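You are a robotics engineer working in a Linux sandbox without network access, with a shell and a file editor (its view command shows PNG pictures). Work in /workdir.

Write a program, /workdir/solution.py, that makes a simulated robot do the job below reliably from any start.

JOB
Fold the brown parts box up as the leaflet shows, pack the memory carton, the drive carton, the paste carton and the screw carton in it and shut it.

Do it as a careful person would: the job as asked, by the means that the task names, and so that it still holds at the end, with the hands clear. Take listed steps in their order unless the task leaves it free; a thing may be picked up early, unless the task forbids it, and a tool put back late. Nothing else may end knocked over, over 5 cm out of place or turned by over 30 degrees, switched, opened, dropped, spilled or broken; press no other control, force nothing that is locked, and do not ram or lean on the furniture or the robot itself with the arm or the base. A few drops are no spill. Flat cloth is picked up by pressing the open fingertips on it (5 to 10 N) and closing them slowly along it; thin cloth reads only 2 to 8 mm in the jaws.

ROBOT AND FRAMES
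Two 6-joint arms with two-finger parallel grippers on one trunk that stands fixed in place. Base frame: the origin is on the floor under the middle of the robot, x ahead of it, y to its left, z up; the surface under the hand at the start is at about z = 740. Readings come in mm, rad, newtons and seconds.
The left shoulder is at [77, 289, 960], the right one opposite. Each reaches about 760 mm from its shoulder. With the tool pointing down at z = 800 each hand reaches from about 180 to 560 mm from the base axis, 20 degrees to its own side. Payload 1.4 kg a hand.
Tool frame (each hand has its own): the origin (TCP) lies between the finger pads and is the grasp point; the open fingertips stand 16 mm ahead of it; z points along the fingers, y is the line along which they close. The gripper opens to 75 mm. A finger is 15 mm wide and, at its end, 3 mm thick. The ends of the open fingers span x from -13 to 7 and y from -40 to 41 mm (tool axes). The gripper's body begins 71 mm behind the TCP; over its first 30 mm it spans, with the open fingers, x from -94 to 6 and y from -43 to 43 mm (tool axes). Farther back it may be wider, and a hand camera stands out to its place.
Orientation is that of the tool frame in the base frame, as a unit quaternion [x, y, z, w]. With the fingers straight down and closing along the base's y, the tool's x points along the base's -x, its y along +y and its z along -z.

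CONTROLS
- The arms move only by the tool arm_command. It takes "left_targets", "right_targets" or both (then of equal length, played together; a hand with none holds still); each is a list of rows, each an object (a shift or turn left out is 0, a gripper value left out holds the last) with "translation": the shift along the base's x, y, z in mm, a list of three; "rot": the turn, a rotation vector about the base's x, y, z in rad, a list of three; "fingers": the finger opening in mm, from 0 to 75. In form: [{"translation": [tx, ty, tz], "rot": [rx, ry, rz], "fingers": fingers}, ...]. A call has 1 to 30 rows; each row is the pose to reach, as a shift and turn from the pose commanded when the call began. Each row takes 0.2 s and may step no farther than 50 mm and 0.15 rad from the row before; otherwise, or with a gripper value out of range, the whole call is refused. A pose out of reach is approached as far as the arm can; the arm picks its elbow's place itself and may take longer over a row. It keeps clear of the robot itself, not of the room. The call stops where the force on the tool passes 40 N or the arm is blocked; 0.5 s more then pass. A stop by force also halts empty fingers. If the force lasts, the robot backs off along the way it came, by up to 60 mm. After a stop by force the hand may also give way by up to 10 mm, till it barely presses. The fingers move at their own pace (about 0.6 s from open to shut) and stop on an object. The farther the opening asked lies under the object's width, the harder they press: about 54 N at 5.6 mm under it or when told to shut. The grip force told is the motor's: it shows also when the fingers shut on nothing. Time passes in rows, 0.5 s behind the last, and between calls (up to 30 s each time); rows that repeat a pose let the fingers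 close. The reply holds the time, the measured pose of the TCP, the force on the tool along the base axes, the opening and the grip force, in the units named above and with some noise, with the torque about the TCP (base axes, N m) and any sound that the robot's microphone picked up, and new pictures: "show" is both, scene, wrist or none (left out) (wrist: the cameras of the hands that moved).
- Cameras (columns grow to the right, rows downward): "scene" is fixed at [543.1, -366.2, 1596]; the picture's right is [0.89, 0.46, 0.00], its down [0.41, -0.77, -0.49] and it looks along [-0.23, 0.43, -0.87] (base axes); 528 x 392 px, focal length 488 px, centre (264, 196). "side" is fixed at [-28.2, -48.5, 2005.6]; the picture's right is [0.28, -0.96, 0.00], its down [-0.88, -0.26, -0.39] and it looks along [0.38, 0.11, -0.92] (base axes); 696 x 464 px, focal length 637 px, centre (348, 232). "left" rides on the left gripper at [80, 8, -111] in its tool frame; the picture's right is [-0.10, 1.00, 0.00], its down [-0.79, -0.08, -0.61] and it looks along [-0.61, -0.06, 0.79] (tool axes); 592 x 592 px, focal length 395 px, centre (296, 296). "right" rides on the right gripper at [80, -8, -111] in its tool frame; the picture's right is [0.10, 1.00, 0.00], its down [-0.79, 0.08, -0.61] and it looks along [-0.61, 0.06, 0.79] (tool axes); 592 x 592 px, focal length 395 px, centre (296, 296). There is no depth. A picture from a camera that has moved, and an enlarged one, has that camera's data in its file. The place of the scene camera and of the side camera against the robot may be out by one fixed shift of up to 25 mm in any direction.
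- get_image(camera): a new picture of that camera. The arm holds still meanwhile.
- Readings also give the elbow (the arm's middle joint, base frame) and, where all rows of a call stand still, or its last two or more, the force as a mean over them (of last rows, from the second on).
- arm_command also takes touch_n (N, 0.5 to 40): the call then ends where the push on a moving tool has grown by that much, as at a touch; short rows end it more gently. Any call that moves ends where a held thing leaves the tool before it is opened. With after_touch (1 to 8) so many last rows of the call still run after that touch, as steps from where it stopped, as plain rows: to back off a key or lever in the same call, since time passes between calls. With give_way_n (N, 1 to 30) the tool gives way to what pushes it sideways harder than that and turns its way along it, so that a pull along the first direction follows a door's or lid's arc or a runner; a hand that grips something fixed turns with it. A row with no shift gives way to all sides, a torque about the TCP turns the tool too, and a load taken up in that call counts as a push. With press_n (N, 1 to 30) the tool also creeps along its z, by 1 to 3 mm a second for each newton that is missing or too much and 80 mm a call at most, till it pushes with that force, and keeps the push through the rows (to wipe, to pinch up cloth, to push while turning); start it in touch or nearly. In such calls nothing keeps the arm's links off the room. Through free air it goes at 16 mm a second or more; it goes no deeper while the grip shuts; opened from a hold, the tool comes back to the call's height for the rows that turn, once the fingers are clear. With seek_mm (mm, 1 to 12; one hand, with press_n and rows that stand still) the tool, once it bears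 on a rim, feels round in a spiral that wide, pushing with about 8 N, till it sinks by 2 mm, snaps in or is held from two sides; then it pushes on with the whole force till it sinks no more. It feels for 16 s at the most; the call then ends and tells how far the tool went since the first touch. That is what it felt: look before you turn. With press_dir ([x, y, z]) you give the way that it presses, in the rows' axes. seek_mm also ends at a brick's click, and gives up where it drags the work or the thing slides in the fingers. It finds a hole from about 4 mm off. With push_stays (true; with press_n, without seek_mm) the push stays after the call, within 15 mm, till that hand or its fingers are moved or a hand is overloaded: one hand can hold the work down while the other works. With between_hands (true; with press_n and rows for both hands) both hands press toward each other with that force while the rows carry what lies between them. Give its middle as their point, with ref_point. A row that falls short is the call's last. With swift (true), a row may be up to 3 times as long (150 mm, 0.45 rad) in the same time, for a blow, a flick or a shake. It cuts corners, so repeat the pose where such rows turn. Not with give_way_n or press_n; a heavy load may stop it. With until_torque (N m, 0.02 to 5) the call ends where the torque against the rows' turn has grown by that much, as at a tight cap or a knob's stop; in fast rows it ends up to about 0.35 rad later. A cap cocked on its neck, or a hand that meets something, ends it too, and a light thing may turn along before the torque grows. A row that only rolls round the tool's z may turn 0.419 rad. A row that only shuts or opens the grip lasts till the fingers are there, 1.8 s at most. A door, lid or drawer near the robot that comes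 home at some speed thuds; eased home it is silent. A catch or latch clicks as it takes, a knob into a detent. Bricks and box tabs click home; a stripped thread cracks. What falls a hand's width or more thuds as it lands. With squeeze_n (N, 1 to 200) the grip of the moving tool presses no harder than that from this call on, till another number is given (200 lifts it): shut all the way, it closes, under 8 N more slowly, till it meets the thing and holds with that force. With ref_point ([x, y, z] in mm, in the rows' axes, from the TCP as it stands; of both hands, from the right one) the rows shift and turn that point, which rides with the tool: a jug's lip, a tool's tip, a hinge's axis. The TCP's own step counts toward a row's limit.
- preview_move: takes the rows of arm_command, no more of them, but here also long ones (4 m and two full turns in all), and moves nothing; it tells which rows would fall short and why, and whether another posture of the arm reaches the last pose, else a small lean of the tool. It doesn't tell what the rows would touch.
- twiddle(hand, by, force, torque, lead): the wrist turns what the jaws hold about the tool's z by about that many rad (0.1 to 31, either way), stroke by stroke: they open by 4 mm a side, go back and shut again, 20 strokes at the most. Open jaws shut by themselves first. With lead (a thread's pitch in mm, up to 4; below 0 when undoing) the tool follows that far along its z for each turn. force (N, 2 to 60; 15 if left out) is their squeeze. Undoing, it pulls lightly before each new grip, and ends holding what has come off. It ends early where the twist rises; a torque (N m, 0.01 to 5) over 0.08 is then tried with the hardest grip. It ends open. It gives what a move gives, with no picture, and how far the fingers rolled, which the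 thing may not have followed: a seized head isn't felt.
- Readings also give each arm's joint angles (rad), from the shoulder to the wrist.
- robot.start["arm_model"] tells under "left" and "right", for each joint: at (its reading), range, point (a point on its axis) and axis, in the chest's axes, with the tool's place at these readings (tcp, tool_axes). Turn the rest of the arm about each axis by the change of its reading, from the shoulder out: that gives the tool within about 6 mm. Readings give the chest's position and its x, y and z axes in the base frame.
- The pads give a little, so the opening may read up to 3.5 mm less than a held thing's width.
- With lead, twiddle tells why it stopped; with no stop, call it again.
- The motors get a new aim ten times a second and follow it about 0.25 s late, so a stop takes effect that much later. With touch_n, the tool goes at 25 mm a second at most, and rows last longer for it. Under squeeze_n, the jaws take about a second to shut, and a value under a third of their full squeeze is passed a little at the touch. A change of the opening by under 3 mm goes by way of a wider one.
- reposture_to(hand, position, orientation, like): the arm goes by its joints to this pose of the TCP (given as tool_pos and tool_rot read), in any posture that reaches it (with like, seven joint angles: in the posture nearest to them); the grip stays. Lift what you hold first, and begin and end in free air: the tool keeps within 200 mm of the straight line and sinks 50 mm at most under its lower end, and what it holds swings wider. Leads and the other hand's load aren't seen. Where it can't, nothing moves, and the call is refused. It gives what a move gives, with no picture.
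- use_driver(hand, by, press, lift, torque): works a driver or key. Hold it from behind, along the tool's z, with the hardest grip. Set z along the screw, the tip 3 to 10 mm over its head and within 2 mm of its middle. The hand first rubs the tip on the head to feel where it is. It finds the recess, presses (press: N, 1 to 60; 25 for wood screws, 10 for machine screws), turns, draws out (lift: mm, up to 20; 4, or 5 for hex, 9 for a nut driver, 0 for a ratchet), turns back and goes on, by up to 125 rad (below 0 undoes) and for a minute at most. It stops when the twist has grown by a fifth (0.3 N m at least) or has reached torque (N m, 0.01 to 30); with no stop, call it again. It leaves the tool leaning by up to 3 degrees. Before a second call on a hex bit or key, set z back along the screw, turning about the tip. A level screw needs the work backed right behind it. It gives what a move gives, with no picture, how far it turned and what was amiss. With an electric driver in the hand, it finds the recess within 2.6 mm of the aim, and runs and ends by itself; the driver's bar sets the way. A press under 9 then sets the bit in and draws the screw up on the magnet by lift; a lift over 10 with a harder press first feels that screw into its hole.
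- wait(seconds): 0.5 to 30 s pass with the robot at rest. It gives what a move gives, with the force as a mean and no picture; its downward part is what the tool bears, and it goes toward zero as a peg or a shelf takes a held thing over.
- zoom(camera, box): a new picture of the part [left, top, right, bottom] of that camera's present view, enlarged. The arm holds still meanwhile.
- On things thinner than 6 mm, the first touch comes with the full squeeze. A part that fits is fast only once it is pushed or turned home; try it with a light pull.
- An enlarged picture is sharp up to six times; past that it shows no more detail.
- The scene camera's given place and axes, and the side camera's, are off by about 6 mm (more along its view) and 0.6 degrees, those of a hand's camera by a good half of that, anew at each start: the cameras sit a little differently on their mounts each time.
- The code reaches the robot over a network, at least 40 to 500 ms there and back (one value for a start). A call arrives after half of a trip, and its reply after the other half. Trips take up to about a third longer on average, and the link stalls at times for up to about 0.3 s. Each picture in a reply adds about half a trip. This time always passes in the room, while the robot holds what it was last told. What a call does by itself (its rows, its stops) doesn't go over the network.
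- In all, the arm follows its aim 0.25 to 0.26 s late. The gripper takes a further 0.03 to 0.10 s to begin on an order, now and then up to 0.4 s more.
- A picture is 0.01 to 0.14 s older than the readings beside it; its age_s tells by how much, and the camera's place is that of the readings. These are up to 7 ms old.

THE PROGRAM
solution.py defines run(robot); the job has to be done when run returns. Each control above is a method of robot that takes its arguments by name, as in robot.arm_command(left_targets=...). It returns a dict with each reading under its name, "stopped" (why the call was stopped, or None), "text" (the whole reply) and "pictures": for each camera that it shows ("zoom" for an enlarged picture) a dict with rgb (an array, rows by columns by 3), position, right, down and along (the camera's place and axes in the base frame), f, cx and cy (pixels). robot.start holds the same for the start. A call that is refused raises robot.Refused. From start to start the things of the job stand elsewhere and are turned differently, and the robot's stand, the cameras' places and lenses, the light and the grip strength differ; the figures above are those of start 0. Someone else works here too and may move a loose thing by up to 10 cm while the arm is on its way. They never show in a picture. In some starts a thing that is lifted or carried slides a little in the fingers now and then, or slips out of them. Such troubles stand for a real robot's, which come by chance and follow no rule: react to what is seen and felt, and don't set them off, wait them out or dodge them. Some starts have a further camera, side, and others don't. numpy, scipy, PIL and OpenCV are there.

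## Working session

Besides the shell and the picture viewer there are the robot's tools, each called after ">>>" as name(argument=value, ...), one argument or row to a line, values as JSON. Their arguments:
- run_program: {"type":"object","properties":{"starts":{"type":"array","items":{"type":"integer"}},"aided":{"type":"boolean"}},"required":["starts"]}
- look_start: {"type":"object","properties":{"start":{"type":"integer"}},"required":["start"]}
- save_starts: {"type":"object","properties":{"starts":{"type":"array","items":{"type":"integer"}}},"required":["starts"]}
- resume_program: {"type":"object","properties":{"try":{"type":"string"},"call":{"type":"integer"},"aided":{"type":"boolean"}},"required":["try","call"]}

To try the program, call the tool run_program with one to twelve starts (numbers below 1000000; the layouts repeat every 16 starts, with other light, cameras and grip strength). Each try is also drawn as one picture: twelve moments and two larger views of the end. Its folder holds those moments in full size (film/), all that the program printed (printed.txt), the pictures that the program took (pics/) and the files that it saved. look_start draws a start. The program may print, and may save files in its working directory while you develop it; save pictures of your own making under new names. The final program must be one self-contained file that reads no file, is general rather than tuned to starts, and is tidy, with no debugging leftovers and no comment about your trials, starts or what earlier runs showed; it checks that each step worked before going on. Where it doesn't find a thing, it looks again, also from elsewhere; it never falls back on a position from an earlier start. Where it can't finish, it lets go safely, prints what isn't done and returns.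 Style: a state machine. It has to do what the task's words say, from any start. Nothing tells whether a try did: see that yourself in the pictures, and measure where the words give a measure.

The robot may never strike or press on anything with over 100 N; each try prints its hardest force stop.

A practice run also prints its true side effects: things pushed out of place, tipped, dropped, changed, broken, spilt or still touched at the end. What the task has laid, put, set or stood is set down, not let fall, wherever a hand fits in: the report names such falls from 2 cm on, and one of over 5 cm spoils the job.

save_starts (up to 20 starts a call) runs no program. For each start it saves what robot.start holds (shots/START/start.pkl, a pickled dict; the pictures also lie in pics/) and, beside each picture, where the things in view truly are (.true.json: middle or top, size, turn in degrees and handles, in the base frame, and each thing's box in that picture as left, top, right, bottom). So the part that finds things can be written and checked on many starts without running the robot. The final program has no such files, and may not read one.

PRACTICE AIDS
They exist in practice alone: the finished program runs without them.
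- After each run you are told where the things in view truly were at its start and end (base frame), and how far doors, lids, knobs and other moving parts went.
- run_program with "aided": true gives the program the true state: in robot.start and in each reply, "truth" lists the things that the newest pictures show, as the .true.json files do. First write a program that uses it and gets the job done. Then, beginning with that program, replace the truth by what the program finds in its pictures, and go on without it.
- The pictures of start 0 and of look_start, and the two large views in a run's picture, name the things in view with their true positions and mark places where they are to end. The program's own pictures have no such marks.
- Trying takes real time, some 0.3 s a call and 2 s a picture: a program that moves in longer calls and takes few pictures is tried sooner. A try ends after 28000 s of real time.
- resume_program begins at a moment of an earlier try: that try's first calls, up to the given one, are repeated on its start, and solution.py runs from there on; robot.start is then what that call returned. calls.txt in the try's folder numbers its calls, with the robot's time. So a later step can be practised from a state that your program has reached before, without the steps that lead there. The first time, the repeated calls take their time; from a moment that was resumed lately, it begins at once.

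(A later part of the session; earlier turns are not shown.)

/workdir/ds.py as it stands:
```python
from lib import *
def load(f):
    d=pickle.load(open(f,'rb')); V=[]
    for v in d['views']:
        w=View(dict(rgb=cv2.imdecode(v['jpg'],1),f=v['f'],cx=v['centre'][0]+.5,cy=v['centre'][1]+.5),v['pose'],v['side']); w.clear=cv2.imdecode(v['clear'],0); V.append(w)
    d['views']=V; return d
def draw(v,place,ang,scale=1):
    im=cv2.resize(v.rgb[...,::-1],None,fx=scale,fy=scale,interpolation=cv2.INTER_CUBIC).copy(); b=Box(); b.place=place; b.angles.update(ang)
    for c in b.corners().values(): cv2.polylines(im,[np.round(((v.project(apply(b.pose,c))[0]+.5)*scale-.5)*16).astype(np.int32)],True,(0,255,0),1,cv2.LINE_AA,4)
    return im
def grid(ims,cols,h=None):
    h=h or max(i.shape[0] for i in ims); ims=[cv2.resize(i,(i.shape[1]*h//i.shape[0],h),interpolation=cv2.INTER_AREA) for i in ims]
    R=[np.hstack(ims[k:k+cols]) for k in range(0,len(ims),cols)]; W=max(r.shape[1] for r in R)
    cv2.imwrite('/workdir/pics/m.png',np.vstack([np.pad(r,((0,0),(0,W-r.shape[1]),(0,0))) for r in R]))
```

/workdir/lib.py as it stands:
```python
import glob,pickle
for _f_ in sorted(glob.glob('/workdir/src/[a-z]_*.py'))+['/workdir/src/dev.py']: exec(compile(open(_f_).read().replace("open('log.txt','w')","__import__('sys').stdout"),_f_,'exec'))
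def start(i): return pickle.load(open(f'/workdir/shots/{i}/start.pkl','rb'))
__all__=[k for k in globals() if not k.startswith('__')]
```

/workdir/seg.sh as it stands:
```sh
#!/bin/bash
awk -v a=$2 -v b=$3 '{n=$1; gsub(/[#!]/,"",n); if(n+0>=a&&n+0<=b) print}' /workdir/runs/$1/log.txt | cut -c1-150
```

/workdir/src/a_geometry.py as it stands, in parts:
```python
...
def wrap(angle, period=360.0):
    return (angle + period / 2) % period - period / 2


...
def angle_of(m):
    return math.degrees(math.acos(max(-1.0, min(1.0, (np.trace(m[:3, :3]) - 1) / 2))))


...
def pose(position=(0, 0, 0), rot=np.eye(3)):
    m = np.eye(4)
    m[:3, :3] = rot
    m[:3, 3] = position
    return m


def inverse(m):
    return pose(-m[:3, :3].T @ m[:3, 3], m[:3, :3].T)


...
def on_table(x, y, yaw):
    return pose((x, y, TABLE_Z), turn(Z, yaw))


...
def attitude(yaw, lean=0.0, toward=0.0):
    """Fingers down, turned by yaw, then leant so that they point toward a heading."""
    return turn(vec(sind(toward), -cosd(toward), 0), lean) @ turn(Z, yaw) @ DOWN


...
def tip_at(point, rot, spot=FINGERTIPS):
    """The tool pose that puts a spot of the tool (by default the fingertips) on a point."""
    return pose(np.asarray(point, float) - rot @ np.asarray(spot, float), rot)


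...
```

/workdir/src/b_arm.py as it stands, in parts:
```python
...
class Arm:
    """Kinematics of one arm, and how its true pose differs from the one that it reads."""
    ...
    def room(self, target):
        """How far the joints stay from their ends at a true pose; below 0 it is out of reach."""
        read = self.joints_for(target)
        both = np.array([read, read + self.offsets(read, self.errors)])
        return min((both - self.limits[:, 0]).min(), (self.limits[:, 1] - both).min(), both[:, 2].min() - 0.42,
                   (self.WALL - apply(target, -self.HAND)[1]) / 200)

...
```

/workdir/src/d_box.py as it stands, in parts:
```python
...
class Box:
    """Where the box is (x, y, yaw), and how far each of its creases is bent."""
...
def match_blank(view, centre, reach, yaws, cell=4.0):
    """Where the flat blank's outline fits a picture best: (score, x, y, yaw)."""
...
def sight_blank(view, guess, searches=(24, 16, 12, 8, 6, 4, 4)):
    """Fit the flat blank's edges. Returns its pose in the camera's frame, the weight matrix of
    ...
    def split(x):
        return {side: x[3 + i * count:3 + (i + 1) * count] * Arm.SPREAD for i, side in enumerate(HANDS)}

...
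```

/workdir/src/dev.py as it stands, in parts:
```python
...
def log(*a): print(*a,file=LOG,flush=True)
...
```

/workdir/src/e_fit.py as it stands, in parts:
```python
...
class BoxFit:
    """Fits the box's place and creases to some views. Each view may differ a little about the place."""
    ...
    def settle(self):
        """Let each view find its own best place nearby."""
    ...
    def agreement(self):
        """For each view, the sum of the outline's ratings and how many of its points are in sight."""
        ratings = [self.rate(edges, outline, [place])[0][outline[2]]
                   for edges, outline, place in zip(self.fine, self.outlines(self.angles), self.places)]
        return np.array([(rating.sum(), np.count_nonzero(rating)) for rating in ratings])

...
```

```bash
cd /workdir && cat mont.py | head -30; sed -n 53,76p runs/071_start14/calls.txt | cut -c1-260
```

```text
import sys
from PIL import Image, ImageDraw
def mont(files,out,cols=2,w=None):
    ims=[Image.open(f).convert('RGB') for f in files]
    if w: ims=[i.resize((w,int(i.height*w/i.width))) for i in ims]
    W=max(i.width for i in ims);H=max(i.height for i in ims)
    rows=(len(ims)+cols-1)//cols
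    M=Image.new('RGB',(W*cols,H*rows))
    for k,i in enumerate(ims):
        ImageDraw.Draw(i).text((3,3),files[k].split('/')[-1],fill=(255,255,0))
        M.paste(i,(k%cols*W,k//cols*H))
    M.save(out)
if __name__=='__main__':
    mont(sys.argv[3:],'pics/m.png',int(sys.argv[1]),int(sys.argv[2]) or None)
53 64.1 s arm_command
54 65.1 s arm_command
55 66.5 s arm_command
56 66.6 s zoom
57 67.5 s arm_command
58 70.1 s arm_command
59 71.1 s arm_command
60 72.5 s arm_command
61 72.6 s zoom
62 76.3 s arm_command
63 76.3 s zoom
64 77.1 s arm_command
65 77.2 s zoom
66 78.0 s arm_command
67 78.1 s zoom
68 79.7 s arm_command
69 80.9 s arm_command
70 83.9 s arm_command
71 86.7 s arm_command
72 86.7 s zoom
73 86.8 s get_image
74 86.9 s get_image
75 87.0 s zoom
76 89.7 s arm_command
```

```bash
cd /workdir && ls runs/071_start14/pics | sed -n 1,400p | tr '\n' ' ' | cut -c1-900; ls runs/071_start14/p*.jpg | head; cat runs/071_start14/log.txt | cut -c1-150 | head -40
```

```text
000_left.json 000_left.png 000_right.json 000_right.png 000_scene.json 000_scene.png 000_side.json 000_side.png 004_left.json 004_left.png 006_left.json 006_left.png 009_left.json 009_left.png 011_left.json 011_left.png 014_left.json 014_left.png 016_left.json 016_left.png 019_left.json 019_left.png 021_right.json 021_right.png 024_right.json 024_right.png 026_right.json 026_right.png 029_right.json 029_right.png 031_right.json 031_right.png 034_right.json 034_right.png 036_zoom.json 036_zoom.png 037_left.json 037_left.png 038_right.json 038_right.png 039_zoom.json 039_zoom.png 041_right.json 041_right.png 044_right.json 044_right.png 046_scene.json 046_scene.png 050_zoom.json 050_zoom.png 053_zoom.json 053_zoom.png 055_zoom.json 055_zoom.png 058_zoom.json 058_zoom.png 060_left.json 060_left.png 061_right.json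 061_right.png 062_zoom.json 062_zoom.png 067_zoom.json 067_zoom.png 073_zoom.j
runs/071_start14/p042.jpg
runs/071_start14/p044.jpg
runs/071_start14/p046.jpg
runs/071_start14/p056.jpg
runs/071_start14/p061.jpg
runs/071_start14/p063.jpg
runs/071_start14/p065.jpg
runs/071_start14/p067.jpg
runs/071_start14/p079.jpg
runs/071_start14/p084.jpg
off [-3.8 -4.8  1. ] [2.3 2.1 2.1 2.3 1.7 2.3 2.3 2.6 2.5 2.8 2.7 2.7] [ -0.4  -0.3   0.4   5.4   1.2   0.3  18.9 -10.1  -3.9  -0.2   1.3  -2.5   0.8 
#32 42s find the things -> [390.7 101.3  17.2] 
work_x 395
 #39 52s l tip(-0.3,29.1,74.6) lag(0,-1,-0) F(0,1,2) g0.0/44 dz-0.0
 #40 53s l tip(-2.0,30.4,15.4) lag(-2,-0,2) F(0,-1,2) g0.0/44 dz-0.0
 #41 54s l tip(-1.6,30.4,2.7) lag(-2,-0,5) F(-9,4,23) g0.0/44 dz-0.0
 #42 T (393,107,741,16,0)
 #43 56s l tip(-1.1,25.2,3.6) lag(13,-17,8) F(1,-5,7) g0.0/44 dz-0.0
 #44 T (400,141,741,17,0)
 #45 57s l tip(0.2,31.7,3.7) lag(14,-18,8) F(2,-5,8) g0.0/43 dz-0.0
 #46 T (400,147,741,17,0)
 #47 58s l tip(-2.1,31.7,18.0) lag(-2,-1,-1) F(1,-0,-3) g0.0/43 dz-0.0
 #48 61s l tip(-50.1,124.7,235.4) lag(-1,1,-2) F(-0,-2,-3) g0.0/44 dz-0.0
#52 61s lay the blank straight -> [397.8 142.3  17.8] 
 #53 64s l tip(-1.5,56.0,76.1) lag(-2,0,1) F(2,-1,2) g0.0/44 dz-0.0
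 #54 65s l tip(-0.7,56.0,15.7) lag(-1,1,2) F(0,-1,3) g0.0/44 dz0.0
 #55 66s l tip(-2.3,55.1,3.4) lag(-2,-0,5) F(-4,4,17) g0.0/44 dz-0.0
 #56 T (400,148,741,17,0)
 #57 68s l tip(-1.7,56.1,4.0) lag(3,-4,4) F(1,2,12) g0.0/44 dz-0.0
 #58 70s r tip(-0.0,-153.4,76.9) lag(0,-1,2) F(-1,1,2) g0.0/40 dz0.0
 #59 71s r tip(0.4,-153.5,18.3) lag(1,-1,4) F(0,1,2) g0.0/41 dz0.0
 #60 72s r tip(-0.7,-151.8,2.4) lag(-1,-0,4) F(-4,-2,5) g0.0/40 dz0.0
 #61 T (400,148,741,17,0)
 #62 76s r tip(-6.2,-151.6,1.2) lag(21,18,20) F(2,0,8) g0.0/40 dz0.0
 #63 T (399,147,741,16,0)
 #64 77s r tip(-5.7,-151.4,0.6) lag(15,18,19) F(-1,-3,13) g0.0/40 dz0.0
 #65 T (399,147,741,16,0)
 #66 78s r tip(-5.0,-151.4,0.8) lag(11,17,18) F(-2,-1,12) g0.0/40 dz0.0
 #67 T (399,147,741,16,0)
 #68 80s r tip(-5.2,-149.9,16.6) lag(-0,1,1) F(1,0,-4) g0.0/40 dz0.0
 #69 81s l tip(-2.5,54.7,16.9) lag(-0,-1,-2) F(-0,1,-2) g0.0/44 dz-0.0
 #70 84s r tip(-64.5,-248.9,240.5) lag(-1,-0,-2) F(0,0,-2) g0.0/40 dz0.0
 #71 87s l tip(-69.1,112.6,234.7) lag(0,-1,-3) F(1,1,-1) g0.0/44 dz-0.0
#75 87s lay the blank straight -> [396.7 141.3  17.2] 
 #76 90s l tip(-1.0,56.5,77.9) lag(-1,1,3) F(-0,-1,2) g0.0/44 dz-0.0
 #77 91s l tip(-0.1,56.6,15.7) lag(-1,1,2) F(-2,1,3) g0.0/44 dz-0.0
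 #78 92s l tip(-1.2,55.1,3.5) lag(-1,-0,5) F(-4,3,16) g0.0/44 dz-0.0
 #79 T (399,147,741,16,0)
 #80 93s l tip(-0.9,56.1,3.9) lag(2,-4,4) F(-1,-0,10) g0.0/44 dz-0.0
 #81 96s r tip(-1.3,-152.7,74.2) lag(-1,-1,-1) F(-3,-1,1) g0.0/40 dz0.0
```

```bash
cd /workdir && cat an3.py; python3 an3.py 071 "loosen the (right|left)" LS,RS,LW,RW 2>&1 | cut -c1-200 | head -70
```

```text
import re,sys,glob,numpy as np
# per attempt of a goal: tips of the working hand
for r in sorted(glob.glob(f'runs/{sys.argv[1]}*/log.txt')):
    L=[]
    for l in open(r):
        if l.startswith('#'):
            if re.search(sys.argv[2],l.split('->')[0]):
                k=sys.argv[3].split(','); out=[]
                for a,b in zip(L,L[1:]):
                    if ' T ' in b and 'tip' in a:
                        out.append(' '.join(a.split()[3:6]).replace('tip','').replace('lag','l')+''.join(re.findall(r' (?:%s)=-?\d+'%'|'.join(k),b)))
                sel=eval('out['+sys.argv[4]+']') if len(sys.argv)>4 else out
                print(r.split('start')[1][:-8],l.split()[0],' | '.join(sel),'=>',*re.findall(r' (?:%s)=-?\d+'%'|'.join(k),l))
            L=[]
        else: L.append(l)
19 #114 (-113.6,31.7,-1.7) l(17,6,8) F(1,-0,19) =>  LS=11
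19 #129 (110.0,40.4,-2.8) l(-9,11,17) F(-5,1,21) LS=11 =>  LS=11
19 #144 (109.3,40.0,-2.9) l(-10,10,17) F(-6,1,21) LS=11 =>  LS=11
19 #158 (110.3,42.0,-2.9) l(-9,12,17) F(4,-0,22) LS=11 RS=12 =>  LS=11  RS=12
19 #372 (-107.2,208.5,-2.6) l(17,8,7) F(0,-0,21) LS=89 =>  LS=89  RS=89  LW=12
19 #388 (100.0,209.0,-3.2) l(-8,10,15) F(2,-1,21) RS=89 LW=12 =>  LS=89  RS=89  LW=12
19 #404 (99.3,208.3,-3.3) l(-9,9,15) F(-4,-1,21) RS=89 LW=12 =>  LS=89  RS=89  LW=12
19 #418 (100.2,209.4,-3.2) l(-8,10,16) F(4,-1,20) RS=89 LW=12 =>  LS=89  RS=89  LW=12
19 #434 (100.9,208.7,-2.9) l(-8,9,15) F(2,-0,21) RS=89 LW=12 RW=8 =>  LS=89  RS=89  LW=12  RW=8
2 #255 (-114.4,32.0,-1.5) l(13,7,7) F(-2,-1,24) =>  LS=11
2 #270 (109.2,40.9,-2.3) l(-11,11,17) F(-4,1,21) =>  LS=11
2 #285 (109.0,40.8,-2.4) l(-11,10,17) F(-4,0,20) RS=4 =>  LS=11  RS=4
2 #302 (108.3,40.1,-2.6) l(-12,10,16) F(1,0,22) RS=12 =>  LS=11  RS=12
2 #507 (-105.7,210.0,-2.3) l(17,8,6) F(-0,-0,21) LS=89 =>  LS=89  RS=89  LW=12
2 #522 (101.4,209.2,-2.9) l(-7,10,15) F(3,-2,23) RS=89 LW=12 =>  LS=89  RS=89  LW=12
2 #535 (99.1,210.6,-1.5) l(-9,11,17) F(-6,0,24) RS=89 LW=12 RW=6 =>  LS=89  RS=89  LW=12  RW=6
3 #117 (-114.4,31.0,-1.6) l(16,6,8) F(-2,-1,24) =>  LS=13
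3 #132 (109.4,40.5,-3.0) l(-10,11,17) F(3,-1,21) LS=13 =>  LS=13
3 #147 (108.9,41.8,-3.2) l(-10,12,17) F(0,-1,21) LS=13 RS=8 =>  LS=13  RS=8
3 #351 (-105.6,209.9,-2.0) l(18,9,7) F(-2,-1,24) LS=89 =>  LS=89  RS=89  LW=14
3 #367 (99.6,210.8,-3.4) l(-9,11,15) F(3,-1,21) RS=89 LW=14 =>  LS=89  RS=89  LW=14
3 #382 (99.7,211.2,-3.3) l(-9,12,15) F(2,-0,21) RS=89 LW=14 =>  LS=89  RS=89  LW=14
3 #396 (101.1,210.6,-2.9) l(-8,11,15) F(2,-1,20) RS=89 LW=14 RW=2 =>  LS=89  RS=89  LW=14
3 #411 (101.3,209.4,-3.3) l(-8,10,15) F(-4,2,21) RS=89 LW=14 RW=14 =>  LS=89  RS=89  LW=14  RW=14
```

```bash
cd /workdir && (./seg.sh 071_start3 337 411; ./seg.sh 071_start19 115 158) | grep -v " T " | cut -c1-90 | awk '!/,(7|8|9|23|1)[0-9]\.[0-9]\)/'
```

```text
 #338 533s l tip(-101.4,209.4,9.4) lag(-0,-1,1) F(-0,1,2) g50.4/0 dz2.4
 #339 535s l tip(-105.6,209.9,-2.0) lag(18,9,7) F(-2,-1,24) g50.4/0 dz1.3
 #341 536s l tip(-106.2,210.2,-2.5) lag(17,9,7) F(-0,-0,23) g50.4/0 dz1.7
 #342 542s l tip(-103.7,210.5,-2.7) lag(20,9,7) F(-1,-0,23) g45.9/14 dz2.0
 #343 544s l tip(-95.4,209.3,8.4) lag(-30,15,24) F(-2,-1,26) g44.0/11 dz-18.6
 #346 551s l tip(-99.5,209.9,24.4) lag(-0,0,-1) F(-1,0,-0) g53.9/0 dz-23.9
#351 554s loosen the left lid wing -> [426.1  53.1  -0.2] LS=89 RS=89 LF=90 RF=90 LB=90 RB
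 #354 560s l tip(99.6,210.8,-3.4) lag(-9,11,15) F(3,-1,21) g50.1/1 dz-2.3
 #356 561s l tip(99.6,210.7,-3.2) lag(-9,11,15) F(3,-1,21) g50.1/1 dz-2.2
 #357 562s l tip(99.7,210.3,-3.0) lag(-9,11,15) F(3,-1,22) g50.1/0 dz-1.8
 #358 567s l tip(99.0,210.4,-3.1) lag(-10,11,15) F(2,-0,21) g48.6/14 dz-1.7
 #359 570s l tip(83.1,211.7,2.7) lag(40,6,25) F(-2,0,22) g31.8/0 dz12.9
 #361 575s l tip(91.3,210.8,7.7) lag(48,5,30) F(2,-1,22) g52.8/0 dz23.1
 #362 577s l tip(92.0,211.5,21.8) lag(1,1,-1) F(4,-1,-4) g53.9/0 dz23.7
#367 580s loosen the right lid wing -> [426.1  52.1  -0.2] LS=89 RS=89 LF=90 RF=90 LB=90 R
 #370 586s l tip(99.7,211.2,-3.3) lag(-9,12,15) F(2,-0,21) g49.9/1 dz-2.4
 #372 587s l tip(99.7,210.5,-3.1) lag(-9,11,15) F(3,-1,22) g49.8/0 dz-1.7
 #373 593s l tip(99.2,210.7,-3.0) lag(-9,11,15) F(3,-1,20) g47.8/13 dz-1.8
 #374 595s l tip(83.7,212.6,3.1) lag(40,7,25) F(-0,0,23) g33.1/0 dz13.5
 #376 600s l tip(92.1,212.5,7.8) lag(48,6,30) F(2,0,22) g52.8/0 dz23.2
 #377 602s l tip(92.5,213.6,21.7) lag(0,1,-1) F(3,-1,-4) g53.9/0 dz23.8
#382 604s loosen the right lid wing -> [427.   52.1   0.3] LS=89 RS=89 LF=90 RF=90 LB=90 R
 #385 611s l tip(101.1,210.6,-2.9) lag(-8,11,15) F(2,-1,20) g49.8/0 dz-2.2
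 #387 617s l tip(100.2,210.7,-2.9) lag(-8,11,15) F(2,-0,20) g47.4/14 dz-2.1
 #388 620s l tip(89.7,210.2,5.8) lag(44,4,27) F(1,0,23) g45.0/8 dz18.7
 #390 624s l tip(98.1,209.6,8.5) lag(52,4,30) F(4,0,17) g53.1/0 dz23.8
 #391 626s l tip(99.1,210.9,22.3) lag(1,1,-1) F(1,-1,-3) g54.2/0 dz24.2
#396 629s loosen the right lid wing -> [425.   51.1   0.9] LS=89 RS=89 LF=90 RF=90 LB=90 R
 #399 636s l tip(101.3,209.4,-3.3) lag(-8,10,15) F(-4,2,21) g50.2/1 dz-2.1
 #401 636s l tip(101.2,210.6,-3.2) lag(-8,11,15) F(3,-2,22) g50.1/0 dz-1.9
 #402 642s l tip(99.4,210.5,-3.1) lag(-9,11,15) F(1,0,21) g45.4/13 dz-2.0
 #403 645s l tip(91.1,211.1,4.9) lag(46,5,27) F(1,0,20) g38.7/8 dz16.4
 #405 649s l tip(98.4,209.6,8.4) lag(53,4,30) F(4,1,19) g53.3/0 dz24.0
 #406 652s l tip(98.8,210.9,23.2) lag(0,1,-0) F(6,-1,-3) g54.6/0 dz24.6
#411 654s loosen the right lid wing -> [423.   51.1   1.5] LS=89 RS=89 LF=90 RF=90 LB=90 R
 #117 190s l tip(110.0,40.4,-2.8) lag(-9,11,17) F(-5,1,21) g58.4/1 dz-2.3
 #119 191s l tip(110.0,40.6,-2.5) lag(-9,11,17) F(4,-1,21) g58.1/0 dz-1.8
 #120 197s l tip(108.7,41.3,-2.7) lag(-11,12,17) F(2,-1,22) g54.6/12 dz-1.7
 #121 200s l tip(95.5,42.5,6.0) lag(38,1,27) F(-2,1,22) g40.9/0 dz17.2
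 #123 205s l tip(101.5,41.6,9.5) lag(44,0,30) F(1,0,20) g60.5/0 dz26.9
 #124 207s l tip(101.4,43.1,23.4) lag(-0,1,-1) F(-0,0,-2) g61.6/0 dz27.5
#129 210s loosen the right side -> [434.3 150.3  -0.6] LS=11 IW=8
 #131 216s l tip(112.4,40.3,9.5) lag(2,-2,1) F(-2,0,2) g57.4/0 dz-2.0
 #132 219s l tip(109.3,40.0,-2.9) lag(-10,10,17) F(-6,1,21) g57.4/1 dz-2.4
 #134 220s l tip(109.1,39.6,-2.5) lag(-10,10,17) F(4,-1,22) g57.4/0 dz-1.7
 #135 226s l tip(108.6,40.0,-2.5) lag(-11,11,17) F(3,-2,20) g55.3/13 dz-1.6
 #136 229s l tip(101.4,39.2,7.5) lag(44,-1,28) F(3,0,15) g45.5/5 dz20.4
 #139 236s l tip(107.0,39.5,22.5) lag(0,0,-3) F(0,-0,-4) g61.2/0 dz28.4
#144 239s loosen the right side -> [432.3 150.3  -0.6] LS=11 IW=8
 #147 248s l tip(110.3,42.0,-2.9) lag(-9,12,17) F(4,-0,22) g57.7/0 dz-2.1
 #149 254s l tip(108.3,42.3,-3.1) lag(-11,13,17) F(3,-0,22) g52.8/13 dz-2.2
 #150 256s l tip(102.3,41.9,7.6) lag(44,0,28) F(2,2,18) g44.8/12 dz19.3
 #153 264s l tip(107.9,43.5,23.8) lag(0,1,-1) F(2,-0,-2) g61.9/0 dz28.1
#158 267s loosen the right side -> [431.3 150.3  -0.6] LS=11 RS=12 IW=8
```

```bash
cd /workdir && python3 - <<'E'
import re,glob,numpy as np
O={'inner wall':(0,-1),'left side':(-1,0),'right side':(1,0),'left lid wing':(-1,0),'right lid wing':(1,0),'lid flap':(0,1)}
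S={'inner wall':'IW','left side':'LS','right side':'RS','left lid wing':'LW','right lid wing':'RW','lid flap':'FL'}
R={k:[] for k in O}
for r in sorted(glob.glob('runs/07[01]*/log.txt')):
    L=[]
    for l in open(r):
        if l.startswith('#'):
            m=re.search(r'loosen the (.*) ->',l)
            if m:
                n=m[1]; a=re.search(S[n]+r'=(\d+)',l); a=int(a[1]) if a else 0
                P=[re.search(r'lag\((.*?)\) F.* g([\d.]+)/(\d+) dz(.*)',x) for x in L if ' l tip' in x]
                P=[p for p in P if p]
                i=[k for k,p in enumerate(P) if 9<=int(p[3])<20 and abs(float(p[4]))<5]
                if i:
                    p=P[i[0]-1]; lag=np.array(eval(p[1]))[:2]; d=abs(float(p[4])); t=d-0.17*(lag@O[n])/182*float(p[2])
                    R[n].append((round(t,1),d,a))
            L=[]
        else: L.append(l)
for k,v in R.items(): print(k,' '.join(f'{t}({d}):{a}' for t,d,a in sorted(v)))
E
```

```text
inner wall 2.1(1.7):8 2.2(1.8):7 2.3(1.9):8 2.3(1.9):8 2.5(2.0):6 2.5(2.1):8 2.7(2.2):6
left side 2.2(1.4):11 2.6(1.9):11 2.7(1.8):11 2.7(1.8):13 2.8(1.9):5 2.8(1.9):7 2.9(1.9):13 2.9(2.0):16
right side 2.2(1.7):0 2.3(1.8):0 2.3(1.8):8 2.4(1.8):0 2.4(1.8):4 2.4(1.8):12 2.5(2.0):0 2.6(2.1):12 2.8(2.3):10 2.9(2.4):0 2.9(2.4):9 3.0(2.5):14 3.1(2.5):0 3.1(2.5):9 3.5(2.9):0
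left lid wing 1.8(1.0):0 2.2(1.4):15 2.5(1.7):14 2.8(2.0):12 2.8(2.0):15 3.1(2.3):12
right lid wing 2.0(1.6):0 2.1(1.7):0 2.1(1.7):0 2.2(1.8):0 2.2(1.8):0 2.2(1.8):8 2.3(1.9):14 2.5(2.1):0 2.6(2.2):0 2.6(2.2):0 2.8(2.4):11 2.9(2.5):0 3.0(2.6):15 3.3(2.8):5
lid flap 2.2(1.8):12 2.2(1.8):12 2.3(1.9):12 2.3(1.9):12 2.3(1.9):14
```

```bash
cd /workdir && cat > anp.py <<'E'
import re,glob,sys,numpy as np
S={'inner wall':'IW','left side':'LS','right side':'RS','left lid wing':'LW','right lid wing':'RW','lid flap':'FL'}
R={k:[] for k in S}
for r in sorted(glob.glob(f'runs/{sys.argv[1]}*/log.txt')):
    L=[]
    for l in open(r):
        if l.startswith('#'):
            m=re.search(r'loosen the (.*) ->',l)
            if m:
                n=m[1]; a=re.search(S[n]+r'=(\d+)',l); a=int(a[1]) if a else 0
                P=[re.search(r'lag\((.*?)\) F.* g([\d.]+)/(\d+) dz(.*)',x) for x in L if ' l tip' in x]
                P=[p for p in P if p]
                i=[k for k,p in enumerate(P) if abs(float(p[4]))>8]
                if i: k=i[0]; R[n].append(f"{abs(float(P[k-2][4]))}/{abs(float(P[k-1][4]))} {P[k-1][2]}>{P[k][2]}:{a}")
                else: R[n].append(f"miss{P[-4][4] if len(P)>3 else ''}")
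            L=[]
        else: L.append(l)
for k,v in R.items():
    if len(sys.argv)<3 or sys.argv[2] in k: print(k,' | '.join(sorted(v)))
E
python3 anp.py '07[01]' right
```

```text
right side 1.7/1.6 55.3>45.5:0 | 1.8/1.5 56.2>46.4:4 | 1.8/1.7 54.6>40.9:0 | 1.8/1.9 54.7>51.2:8 | 1.8/1.9 55.5>40.3:0 | 1.8/2.1 55.1>44.8:12 | 2.0/2.1 54.6>41.9:0 | 2.1/2.2 52.8>44.8:12 | 2.3/2.0 52.5>45.3:10 | 2.3/2.1 53.7>43.2:0 | 2.4/2.4 52.5>45.1:9 | 2.4/2.5 55.4>53.3:0 | 2.5/2.3 52.5>49.3:14 | 2.5/2.3 54.0>46.0:9 | 2.5/2.4 54.9>44.8:0 | 2.9/2.4 54.2>45.2:0
right lid wing 1.6/1.5 49.0>32.5:0 | 1.7/1.7 48.6>35.3:0 | 1.7/1.8 47.8>33.1:0 | 1.8/1.7 48.6>31.8:0 | 1.8/1.7 49.0>33.2:0 | 1.8/1.8 46.5>37.4:8 | 1.9/2.0 45.4>38.7:14 | 2.1/2.2 46.9>35.0:0 | 2.2/2.0 46.5>35.4:0 | 2.2/2.1 47.4>45.0:0 | 2.4/2.1 46.5>37.2:11 | 2.5/2.3 46.9>32.5:0 | 2.6/2.3 45.1>36.5:15 | 2.8/2.4 45.8>37.4:5 | miss-0.2
```

```bash
cd /workdir && cat lay.py | head -30; python3 lay.py >/dev/null 2>&1; ls -t pics | head -3
```

```text
from lib import *
import json
ims=[]
for i in range(16):
    s=start(i); T={}
    for f in glob.glob(f'shots/{i}/pics/*.true.json'):
        for t in json.load(open(f))['things']:
            if 'centre' in t and 'moves' not in t: T[t['name']]=t
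    print(i,*[f"{k.split()[-1][:3] if 'carton' not in k else k[:3]}({t['centre'][0]:.0f},{t['centre'][1]:.0f}"+(f",{t['yaw']:.0f})" if 'box' in k else ')') for k,t in sorted(T.items()) if 'thumb' not in k])
    out=None
    for c in ('scene','right','left'):
        p=s['pictures'][c]; v=View(p,camera_pose(p),c if c!='scene' else None); v.hide_robot({h:Arm(h,s) for h in HANDS})
        im,ok=v.from_above(v.rgb,np.arange(180,800,2.5),np.arange(-380,620,2.5),740)
        if out is None: out=im*ok[...,None]; have=ok
        else: out[ok&~have]=im[ok&~have]; have=have|ok
    o=np.ascontiguousarray(out.transpose(1,0,2)[::-1,::-1,::-1])
    for x in (300,400,500,600): cv2.line(o,(0,int((800-x)/2.5)),(400,int((800-x)/2.5)),(0,160,0))
    cv2.line(o,(248,0),(248,300),(0,160,0)); cv2.putText(o,str(i),(3,14),0,.5,(0,255,255)); ims.append(o)
cv2.imwrite('pics/m.png',np.vstack([np.hstack(ims[k:k+4]) for k in range(0,16,4)]))
m.png
m062.png
m060.png
```

View /workdir/pics/m.png

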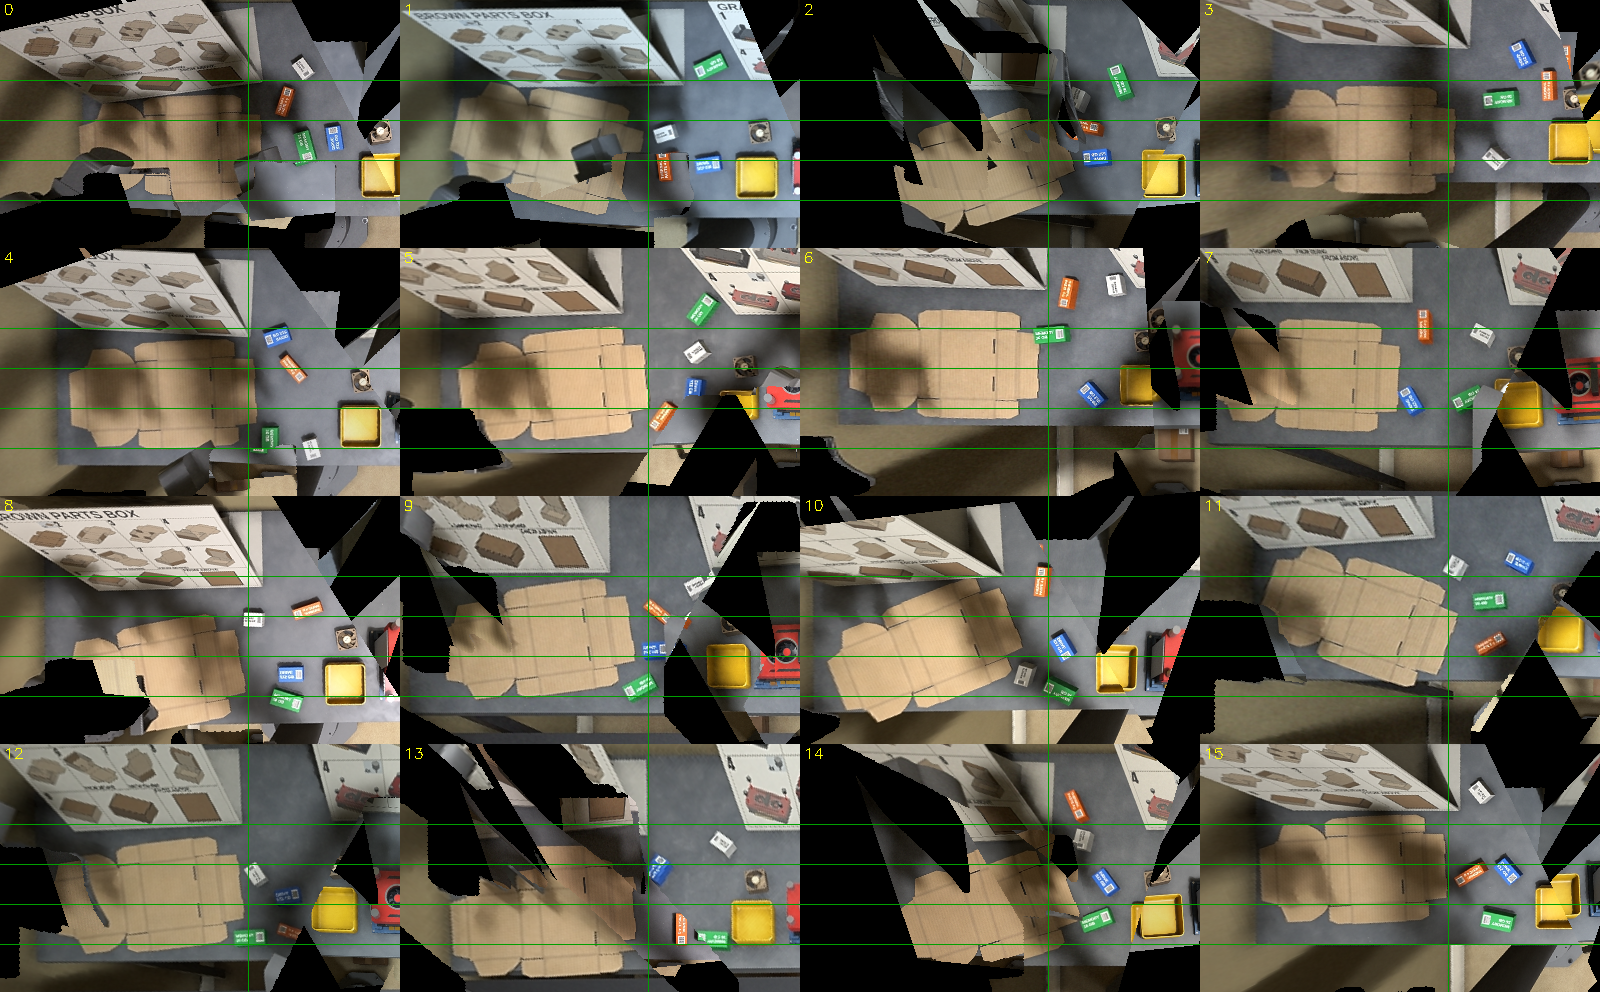

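```bash
cd /workdir && python3 - <<'E'
import json,glob,pickle
LAY={}
for i in range(16):
    T={}
    for j in (i,i+16):
      for f in glob.glob(f'shots/{j}/pics/*.true.json'):
        for t in json.load(open(f))['things']:
            if 'centre' in t and 'moves' not in t: T[t['name']]=t
    LAY[i]=T
    print(i,*[f"{k.split()[-1][:3] if 'carton' not in k else k[:3]}({t['centre'][0]:.0f},{t['centre'][1]:.0f}"+(f",{t['yaw']:.0f})" if 'box' in k or 'carton' in k else ')') for k,t in sorted(T.items()) if 'carton' in k or k.split()[-1] in('box','tray')])
pickle.dump(LAY,open('layouts.pkl','wb')); print({k:v['size'] for k,v in LAY[4].items()})
E
```

```text
0 box(424,154,2) dri(450,-212,9) mem(430,-137,-165) pas(544,-87,-18) scr(625,-134,-144) tra(355,-330)
1 box(425,198,-12) dri(386,-157,-82) mem(630,-162,116) pas(380,-68,5) scr(463,-50,-73) tra(355,-280)
2 box(378,143,19) dri(388,-111,96) mem(578,-169,20) pas(465,-85,-100) scr(533,-63,158) tra(355,-280)
3 box(459,149,-1) dri(674,-203,27) mem(562,-151,95) pas(597,-272,3) scr(416,-141,48) tra(455,-330)
4 box(432,163,3) dri(576,-72,109) mem(314,-54,180) pas(497,-112,-138) scr(299,-158,-164) tra(355,-280)
5 box(476,196,5) dri(455,-109,174) mem(658,-131,-38) pas(392,-31,144) scr(551,-116,126)
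6 box(504,215,-1) dri(429,-104,42) mem(578,-2,-85) pas(681,-44,170) scr(702,-162,10) tra(455,-230)
7 box(470,292,-2) dri(405,80,30) mem(410,-62,116) pas(587,46,2) scr(567,-95,63)
8 box(384,212,9) dri(380,-93,-90) mem(315,-81,-108) pas(539,-138,107) scr(519,-1,-93)
9 box(435,215,8) dri(399,-25,-86) mem(308,13,118) pas(490,-35,-128) scr(554,-127,116)
10 box(424,255,21) dri(414,-43,-150) mem(305,-34,63) pas(578,6,-7) scr(347,51,163)
11 box(494,171,-18) dri(639,-176,64) mem(544,-105,-84) pas(438,-109,-60) scr(626,-19,151)
12 box(416,199,6) dri(406,-99,-80) mem(302,-5,-87) pas(313,-112,71) scr(461,-20,33) tra(355,-230)
13 box(370,192,3) dri(494,-40,-32) mem(314,-177,87) pas(321,-100,180) scr(556,-204,53) tra(355,-280)
14 box(393,107,16) dri(461,-161,-144) mem(365,-139,-69) pas(653,-88,-156) scr(567,-104,167) tra(355,-280)
15 box(495,183,3) dri(493,-156,-139) mem(369,-131,78) pas(485,-64,121) scr(690,-90,40) tra(405,-280)
{'brown parts box': [173.0, 143.0, 3.0], 'memory carton': [76.0, 38.0, 18.0], 'drive carton': [60.0, 36.0, 18.0], 'paste carton': [72.0, 26.0, 20.0], 'screw carton': [46.0, 34.0, 20.0], 'yellow tray': [100.0, 100.0, 25.0], 'cracked fan': [50.0, 50.0, 14.0], 'thumb screw': [17.0, 17.0, 26.0], 'red shroud': [184.0, 108.0, 27.0], 'black fan': [50.0, 50.0, 14.0], 'graphics card': [185.0, 112.0, 40.0]}
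```

```bash
cd /workdir
OMP_NUM_THREADS=1 python3 - <<'E'
from lib import *
L=pickle.load(open('layouts.pkl','rb')); a=Arm('right',start(0)); print(a.limits.T, [Arm('right',start(i)).base for i in (0,5,6,22)])
for i in range(16):
    o=[]
    for k,t in L[i].items():
        if 'carton' in k:
            c=t['centre']; R=[(lean,round(wrap(y)),round(a.room(tip_at((c[0],c[1],747),attitude(y,lean,y))),2)) for lean in (0,8,16,24,32,40,48) for y in t['yaw']+np.arange(0,360,90 if 'screw' in k else 180)]
            ok=[r for r in R if r[2]>.08]
            if not ok or ok[0][0]>0: o.append(f"{k[:3]}({c[0]:.0f},{c[1]:.0f}) {ok[0] if ok else 'NONE'}")
    print(i,*o)
for y in (-250,-150,-50,50):
    print(y,[max(x for x in range(300,900,5) if a.room(tip_at((x,y,757),attitude(20,lean,20)))>.05) for lean in (0,15,30,40,50)])
E
```

```text
[[-2.6 -1.5  0.  -1.5  0.  -2.1]
 [ 3.   2.1  3.1  1.5  3.1  2.1]] [array([  60., -300.,  960.]), array([  60., -300.,  960.]), array([  60., -300.,  960.]), array([  60., -300.,  960.])]
0 pas(544,-87) (16, -18, np.float64(0.46)) scr(625,-134) (24, 36, np.float64(0.13))
1 mem(630,-162) NONE
2 mem(578,-169) (16, 20, np.float64(0.48)) scr(533,-63) (16, -22, np.float64(0.43))
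3 dri(674,-203) (32, 27, np.float64(0.16)) pas(597,-272) (16, 3, np.float64(0.44))
4 dri(576,-72) NONE
5 mem(658,-131) (48, -38, np.float64(0.09))
6 mem(578,-2) NONE pas(681,-44) NONE scr(702,-162) (40, 10, np.float64(0.22))
7 dri(405,80) (8, 30, np.float64(0.28)) pas(587,46) (40, 2, np.float64(0.33)) scr(567,-95) (16, 63, np.float64(0.19))
8 scr(519,-1) (16, -3, np.float64(0.2))
9 pas(490,-35) (8, 52, np.float64(0.4))
10 pas(578,6) (32, -7, np.float64(0.23))
11 dri(639,-176) (40, 64, np.float64(0.39)) scr(626,-19) (40, 61, np.float64(0.23))
12
13 scr(556,-204) (8, 53, np.float64(0.42))
14 pas(653,-88) (40, 24, np.float64(0.58)) scr(567,-104) (16, -13, np.float64(0.29))
15 scr(690,-90) (48, 40, np.float64(0.4))
-250 [540, 610, 675, 715, 750]
-150 [520, 590, 660, 705, 740]
-50 [475, 550, 625, 670, 710]
50 [400, 485, 565, 620, 660]
```

```bash
cd /workdir && OMP_NUM_THREADS=1 python3 - <<'E'
from ds import *
ims=[]
for f in sorted(glob.glob('runs/07*/d_*_box.pkl')):
    if 'measure' not in pickle.load(open(f,'rb'))['goal']: continue
    d=load(f); B=on_table(*d['before'][0]); o=[]
    for v in d['views']:
        g=match_blank(v,d['before'][0],50,d['before'][0][2]+np.arange(-4,5,2))[1:] if v.side is None else d['before'][0]
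        seen,w,k=sight_blank(v,on_table(*g)); x=inverse(v.pose)@B@inverse(seen); v.pose=v.pose@x; o.append((k,round(angle_of(x),1),round(np.linalg.norm(x[:3,3]))))
    box=Box(); box.place=d['before'][0].copy(); F=BoxFit(box,d['views']); F.settle(); A=F.agreement()
    print(f[5:17],o,np.round(100*A[:,0]/A[:,1]),A[:,1])
    if '070_start3' in f or '070_start19' in f:
        for v in d['views']: ims.append(np.clip((v.brown+.15)*600,0,255).astype(np.uint8)[...,None].repeat(3,2)//2+draw(v,box.place,{})//2)
grid(ims,3,450)
E
```

```text
070_start0/d [(237, 0.5, 3), (273, 0.2, 2), (302, 1.2, 11)] [54. 44. 43.] [169. 244. 259.]
070_start19/ [(175, 1.5, 9), (177, 0.5, 4), (203, 1.5, 29)] [29. 19. 15.] [164. 247. 253.]
070_start3/d [(147, 0.5, 5), (192, 0.5, 4), (214, 1.1, 24)] [29. 25. 21.] [165. 246. 260.]
070_start4/d [(213, 0.6, 4), (300, 0.1, 2), (321, 0.6, 10)] [49. 44. 47.] [164. 243. 253.]
071_start19/ [(192, 1.5, 9), (183, 0.6, 4), (211, 1.6, 30)] [30. 21. 16.] [165. 247. 254.]
071_start2/d [(217, 0.7, 4), (256, 0.3, 2), (245, 0.5, 21)] [47. 37. 49.] [173. 240. 195.]
071_start3/d [(143, 1.0, 7), (195, 0.4, 4), (201, 1.0, 14)] [27. 23. 21.] [171. 245. 260.]
```

```bash
cd /workdir && cat dry.py; OMP_NUM_THREADS=1 python3 dry.py "[((428,150,0),0),((445,150,0),0),((460,150,0),0)]" 2>&1 | cut -c1-600
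```

```text
"""dry run of the folding moves on a kinematic mock: reach errors and small arm gaps"""
from lib import *
import sys,traceback
class Mock:
    Refused=Exception; rig=None; n=0; tag=''; worst={}
    def reply(s,**kw):
        r={'clock':0,'stopped':None,'text':'clock'}; s.n+=1
        P={h:[(pose(a.commanded[:3,3]+t['translation'],from_rotvec(t['rot'])@a.commanded[:3,:3]),t['fingers']) for t in kw.get(h+'_targets',[])] or [(a.commanded,a.opening)] for h,a in s.rig.arms.items()}
        n=max(map(len,P.values())); W=s.worst.setdefault(s.tag,[(999,),9,999,0])
        for k in list(range(0,n,2))+[n-1]:
            S=[]
            for h,a in s.rig.arms.items():
                p,w=P[h][min(k,len(P[h])-1)]; S.append(_solids(a,a.joints(p),w)); W[1]=min(W[1],round(a.room(p),3)); W[2]=min(W[2],round(min(v[:,2].min() for q,v in S[-1].items() if q[0]!='f')-740))
            W[0]=min(W[0],_gap(*S))
        W[3]+=n
        for h in HANDS:
            c,w=P[h][-1]; r.update({h+'_tool_pos':c[:3,3],h+'_tool_rot':Rotation.from_matrix(c[:3,:3]).as_quat(),h+'_force':[0,0,0],h+'_grip_width':w+(10 if kw.get('squeeze_n')==14 else 0),h+'_grip_force':0,h+'_joint angles':[0]*7})
        return r
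    arm_command=zoom=wait=get_image=reply
def go(place,seed):
    m=Mock(); m.worst={}; m.start=start(4); rig=m.rig=Rig(m); box=Box(); eyes=Eyes(rig,box); eyes.confirm_box=lambda s:0; f=Folder(rig,box,eyes); box.place=vec(*place)
    if seed:
        for a in rig.arms.values(): a.errors=np.random.default_rng(seed).normal(size=18).clip(-2,2)*Arm.SPREAD; a.errors[6:9]=0; a.errors[6:9]=(a.home-a.true_pose(a.joints(a.home)))[:3,3]
    def do(tag,act,**ang):
        m.tag=tag
        try: act(); eyes.retire('right'); eyes.retire('left')
        except Trouble as e: print('   !!',tag,e,[x.lineno for x in traceback.extract_tb(e.__traceback__) if 'fold' in x.filename]); eyes.retire('right'); eyes.retire('left')
        box.angles.update({k.replace('_',' '):v for k,v in ang.items()})
    do('start',lambda:0); box.place=vec(504,292,-20); do('slide',lambda:f.drag_blank(vec(*place[:2]))); do('turn',f.turn_blank); box.place=vec(*place[:2],20); do('turn2',f.turn_blank); box.place=vec(*place)
    for n in ('inner wall','left side','right side'): do('pry '+n,lambda:f.pry(n),**{n:10})
    for n in ('left side','right side'): do(n,lambda:f.raise_panel(n),**{n:80})
    for n in ('left back ear','right back ear','left front ear','right front ear'): do(n,lambda:f.fold_ear(n),**{n:90})
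    do('FW',f.raise_front_wall,front_wall=27); do('roll',f.roll_front_wall,front_wall=90,wall_top=81,inner_wall=98)
    do('carry',lambda:f.carry((place[0],50,0)))
    for n in ('left lid wing','right lid wing','lid flap'): do('pry '+n,lambda:f.pry(n),**{n:10})
    for n in ('left lid wing','right lid wing','lid flap'): do(n,lambda:f.raise_panel(n),**{n:58 if 'flap' in n else 96})
    do('lift',f.raise_back_wall,back_wall=28); do('BW',f.raise_back_wall); do('shut',f.shut)
    print(place,seed,'calls',m.n,'rows',sum(w[3] for w in m.worst.values()))
    for t,w in m.worst.items():
        if w[0][0]<42 or w[1]<0.03: print('   ',t,w[0],'room',w[1],'low',w[2])
if __name__=='__main__':
    for p,s in eval(sys.argv[1]) if len(sys.argv)>1 else (((395,160,0),0),((435,160,0),0)): go(p,s)
(428, 150, 0) 0 calls 286 rows 2253
    FW (39, 'body', 'f2') room 0.227 low 47
    roll (35, 'f1', 'body') room 0.394 low 47
    shut (35, 'f1', 'body') room 0.128 low 52
   !! pry inner wall the left hand can't reach [457. -12. 735.] [134]
(445, 150, 0) 0 calls 280 rows 2285
    FW (38, 'body', 'f2') room 0.243 low 47
    roll (35, 'f1', 'body') room 0.394 low 47
    shut (35, 'f1', 'body') room 0.156 low 52
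   !! pry inner wall the left hand can't reach [452.  25. 854.] [127, 63, 58]
   !! right side the left hand can't reach [556. 201. 857.] [187, 165, 58]
(460, 150, 0) 0 calls 267 rows 2182
    right front ear (46, 'body', 'cam') room 0.026 low 45
    FW (40, 'body', 'f2') room 0.05 low 46
    roll (35, 'f1', 'body') room 0.394 low 46
    shut (35, 'f1', 'body') room 0.115 low 52
```

```bash
cd /workdir && (OMP_NUM_THREADS=1 python3 dry.py "[((395,175,0),0),((395,195,0),0),((425,175,0),1)]" > /tmp/a.txt 2>&1 & OMP_NUM_THREADS=1 python3 dry.py "[((445,175,0),0),((445,175,0),2),((445,190,0),0)]" > /tmp/b.txt 2>&1; wait; cat /tmp/a.txt /tmp/b.txt | grep -v "roll\|shut" | cut -c1-200)
```

```text
   !! right back ear the left hand can't reach [509. 296. 833.] [207, 58]
(395, 175, 0) 0 calls 279 rows 2159
    FW (40, 'body', 'f2') room 0.156 low 47
    carry (40, 'body', 'j4') room 0.394 low 94
   !! left back ear the left hand can't reach [278. 309. 830.] [207, 58]
   !! right back ear the left hand can't reach [501. 307. 846.] [207, 58]
(395, 195, 0) 0 calls 272 rows 2083
    FW (41, 'body', 'f2') room 0.127 low 48
    carry (23, 'body', 'j4') room 0.28 low 94
   !! right back ear the left hand can't reach [539. 296. 833.] [207, 58]
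(425, 175, 0) 1 calls 279 rows 2225
    pry inner wall (105, 'fore', 'f1') room -0.184 low 26
    pry right side (213, 'cam', 'f2') room 0.011 low 21
    right side (68, 'f1', 'j5') room -0.184 low -1
    right front ear (29, 'body', 'cam') room -0.184 low 42
    FW (31, 'body', 'f2') room -0.184 low 42
    carry (45, 'f1', 'j4') room -0.184 low 92
    right lid wing (31, 'f1', 'j5') room -0.134 low -6
    lid flap (38, 'f1', 'j5') room 0.035 low -8
    BW (36, 'f1', 'br') room -0.008 low 30
   !! right back ear the left hand can't reach [559. 296. 833.] [207, 58]
(445, 175, 0) 0 calls 279 rows 2221
    FW (41, 'body', 'f2') room 0.104 low 47
   !! pry inner wall the left hand can't reach [445.  24. 765.] [127, 65]
   !! pry right side the left hand can't reach [555. 217. 831.] [127, 63, 58]
   !! right side the left hand can't reach [561. 221. 767.] [187, 165, 58]
   !! right back ear the left hand can't reach [528. 267. 892.] [207, 58]
   !! right front ear the right hand can't reach [550.  48. 765.] [207, 58]
   !! FW the right hand can't reach [543.  99. 791.] [227, 58]
   !! carry the right hand can't reach [438. 106. 833.] [277, 63, 58]
   !! pry lid flap the left hand can't reach [443. 427. 857.] [127, 63, 58]
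   !! left lid wing the right hand can't reach [403. 221. 842.] [186, 71, 63, 58]
   !! right lid wing the right hand can't reach [403. 314. 760.] [186, 71, 65]
   !! lid flap the right hand can't reach [394. 229. 842.] [186, 71, 63, 58]
   !! lift the right hand can't reach [424. 155. 763.] [310, 71, 65]
   !! BW the right hand can't reach [424. 155. 763.] [310, 71, 65]
(445, 175, 0) 2 calls 143 rows 1142
    start (80, 'j5', 'j5') room -0.033 low 294
    pry inner wall (115, 'fore', 'f1') room -0.201 low 145
    left side (95, 'f1', 'body') room -0.18 low -9
    left front ear (41, 'f1', 'body') room 0.215 low 25
    FW (48, 'f1', 'f2') room -0.18 low 33
    pry right lid wing (212, 'body', 'body') room -0.234 low 9
    right lid wing (40, 'f2', 'j5') room -0.18 low 56
    lift (118, 'f1', 'j4') room -0.18 low 107
    BW (118, 'f1', 'j4') room -0.18 low 107
   !! right back ear the left hand can't reach [551. 302. 848.] [207, 58]
   !! right front ear the right hand can't reach [565.  71. 765.] [207, 58]
   !! FW the right hand can't reach [557. 123. 791.] [227, 58]
   !! carry the right hand can't reach [435.  99. 860.] [277, 63, 58]
   !! pry lid flap the left hand can't reach [440. 417. 879.] [127, 63, 58]
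   !! left lid wing the right hand can't reach [414. 247. 844.] [186, 71, 63, 58]
   !! right lid wing the right hand can't reach [387. 270. 845.] [186, 71, 63, 58]
   !! lid flap the right hand can't reach [405. 255. 844.] [186, 71, 63, 58]
   !! lift the right hand can't reach [413. 139. 856.] [310, 71, 63, 58]
   !! BW the right hand can't reach [413. 139. 856.] [310, 71, 63, 58]
(445, 190, 0) 0 calls 177 rows 1317
    left back ear (125, 'f1', 'body') room 0.007 low 0
```

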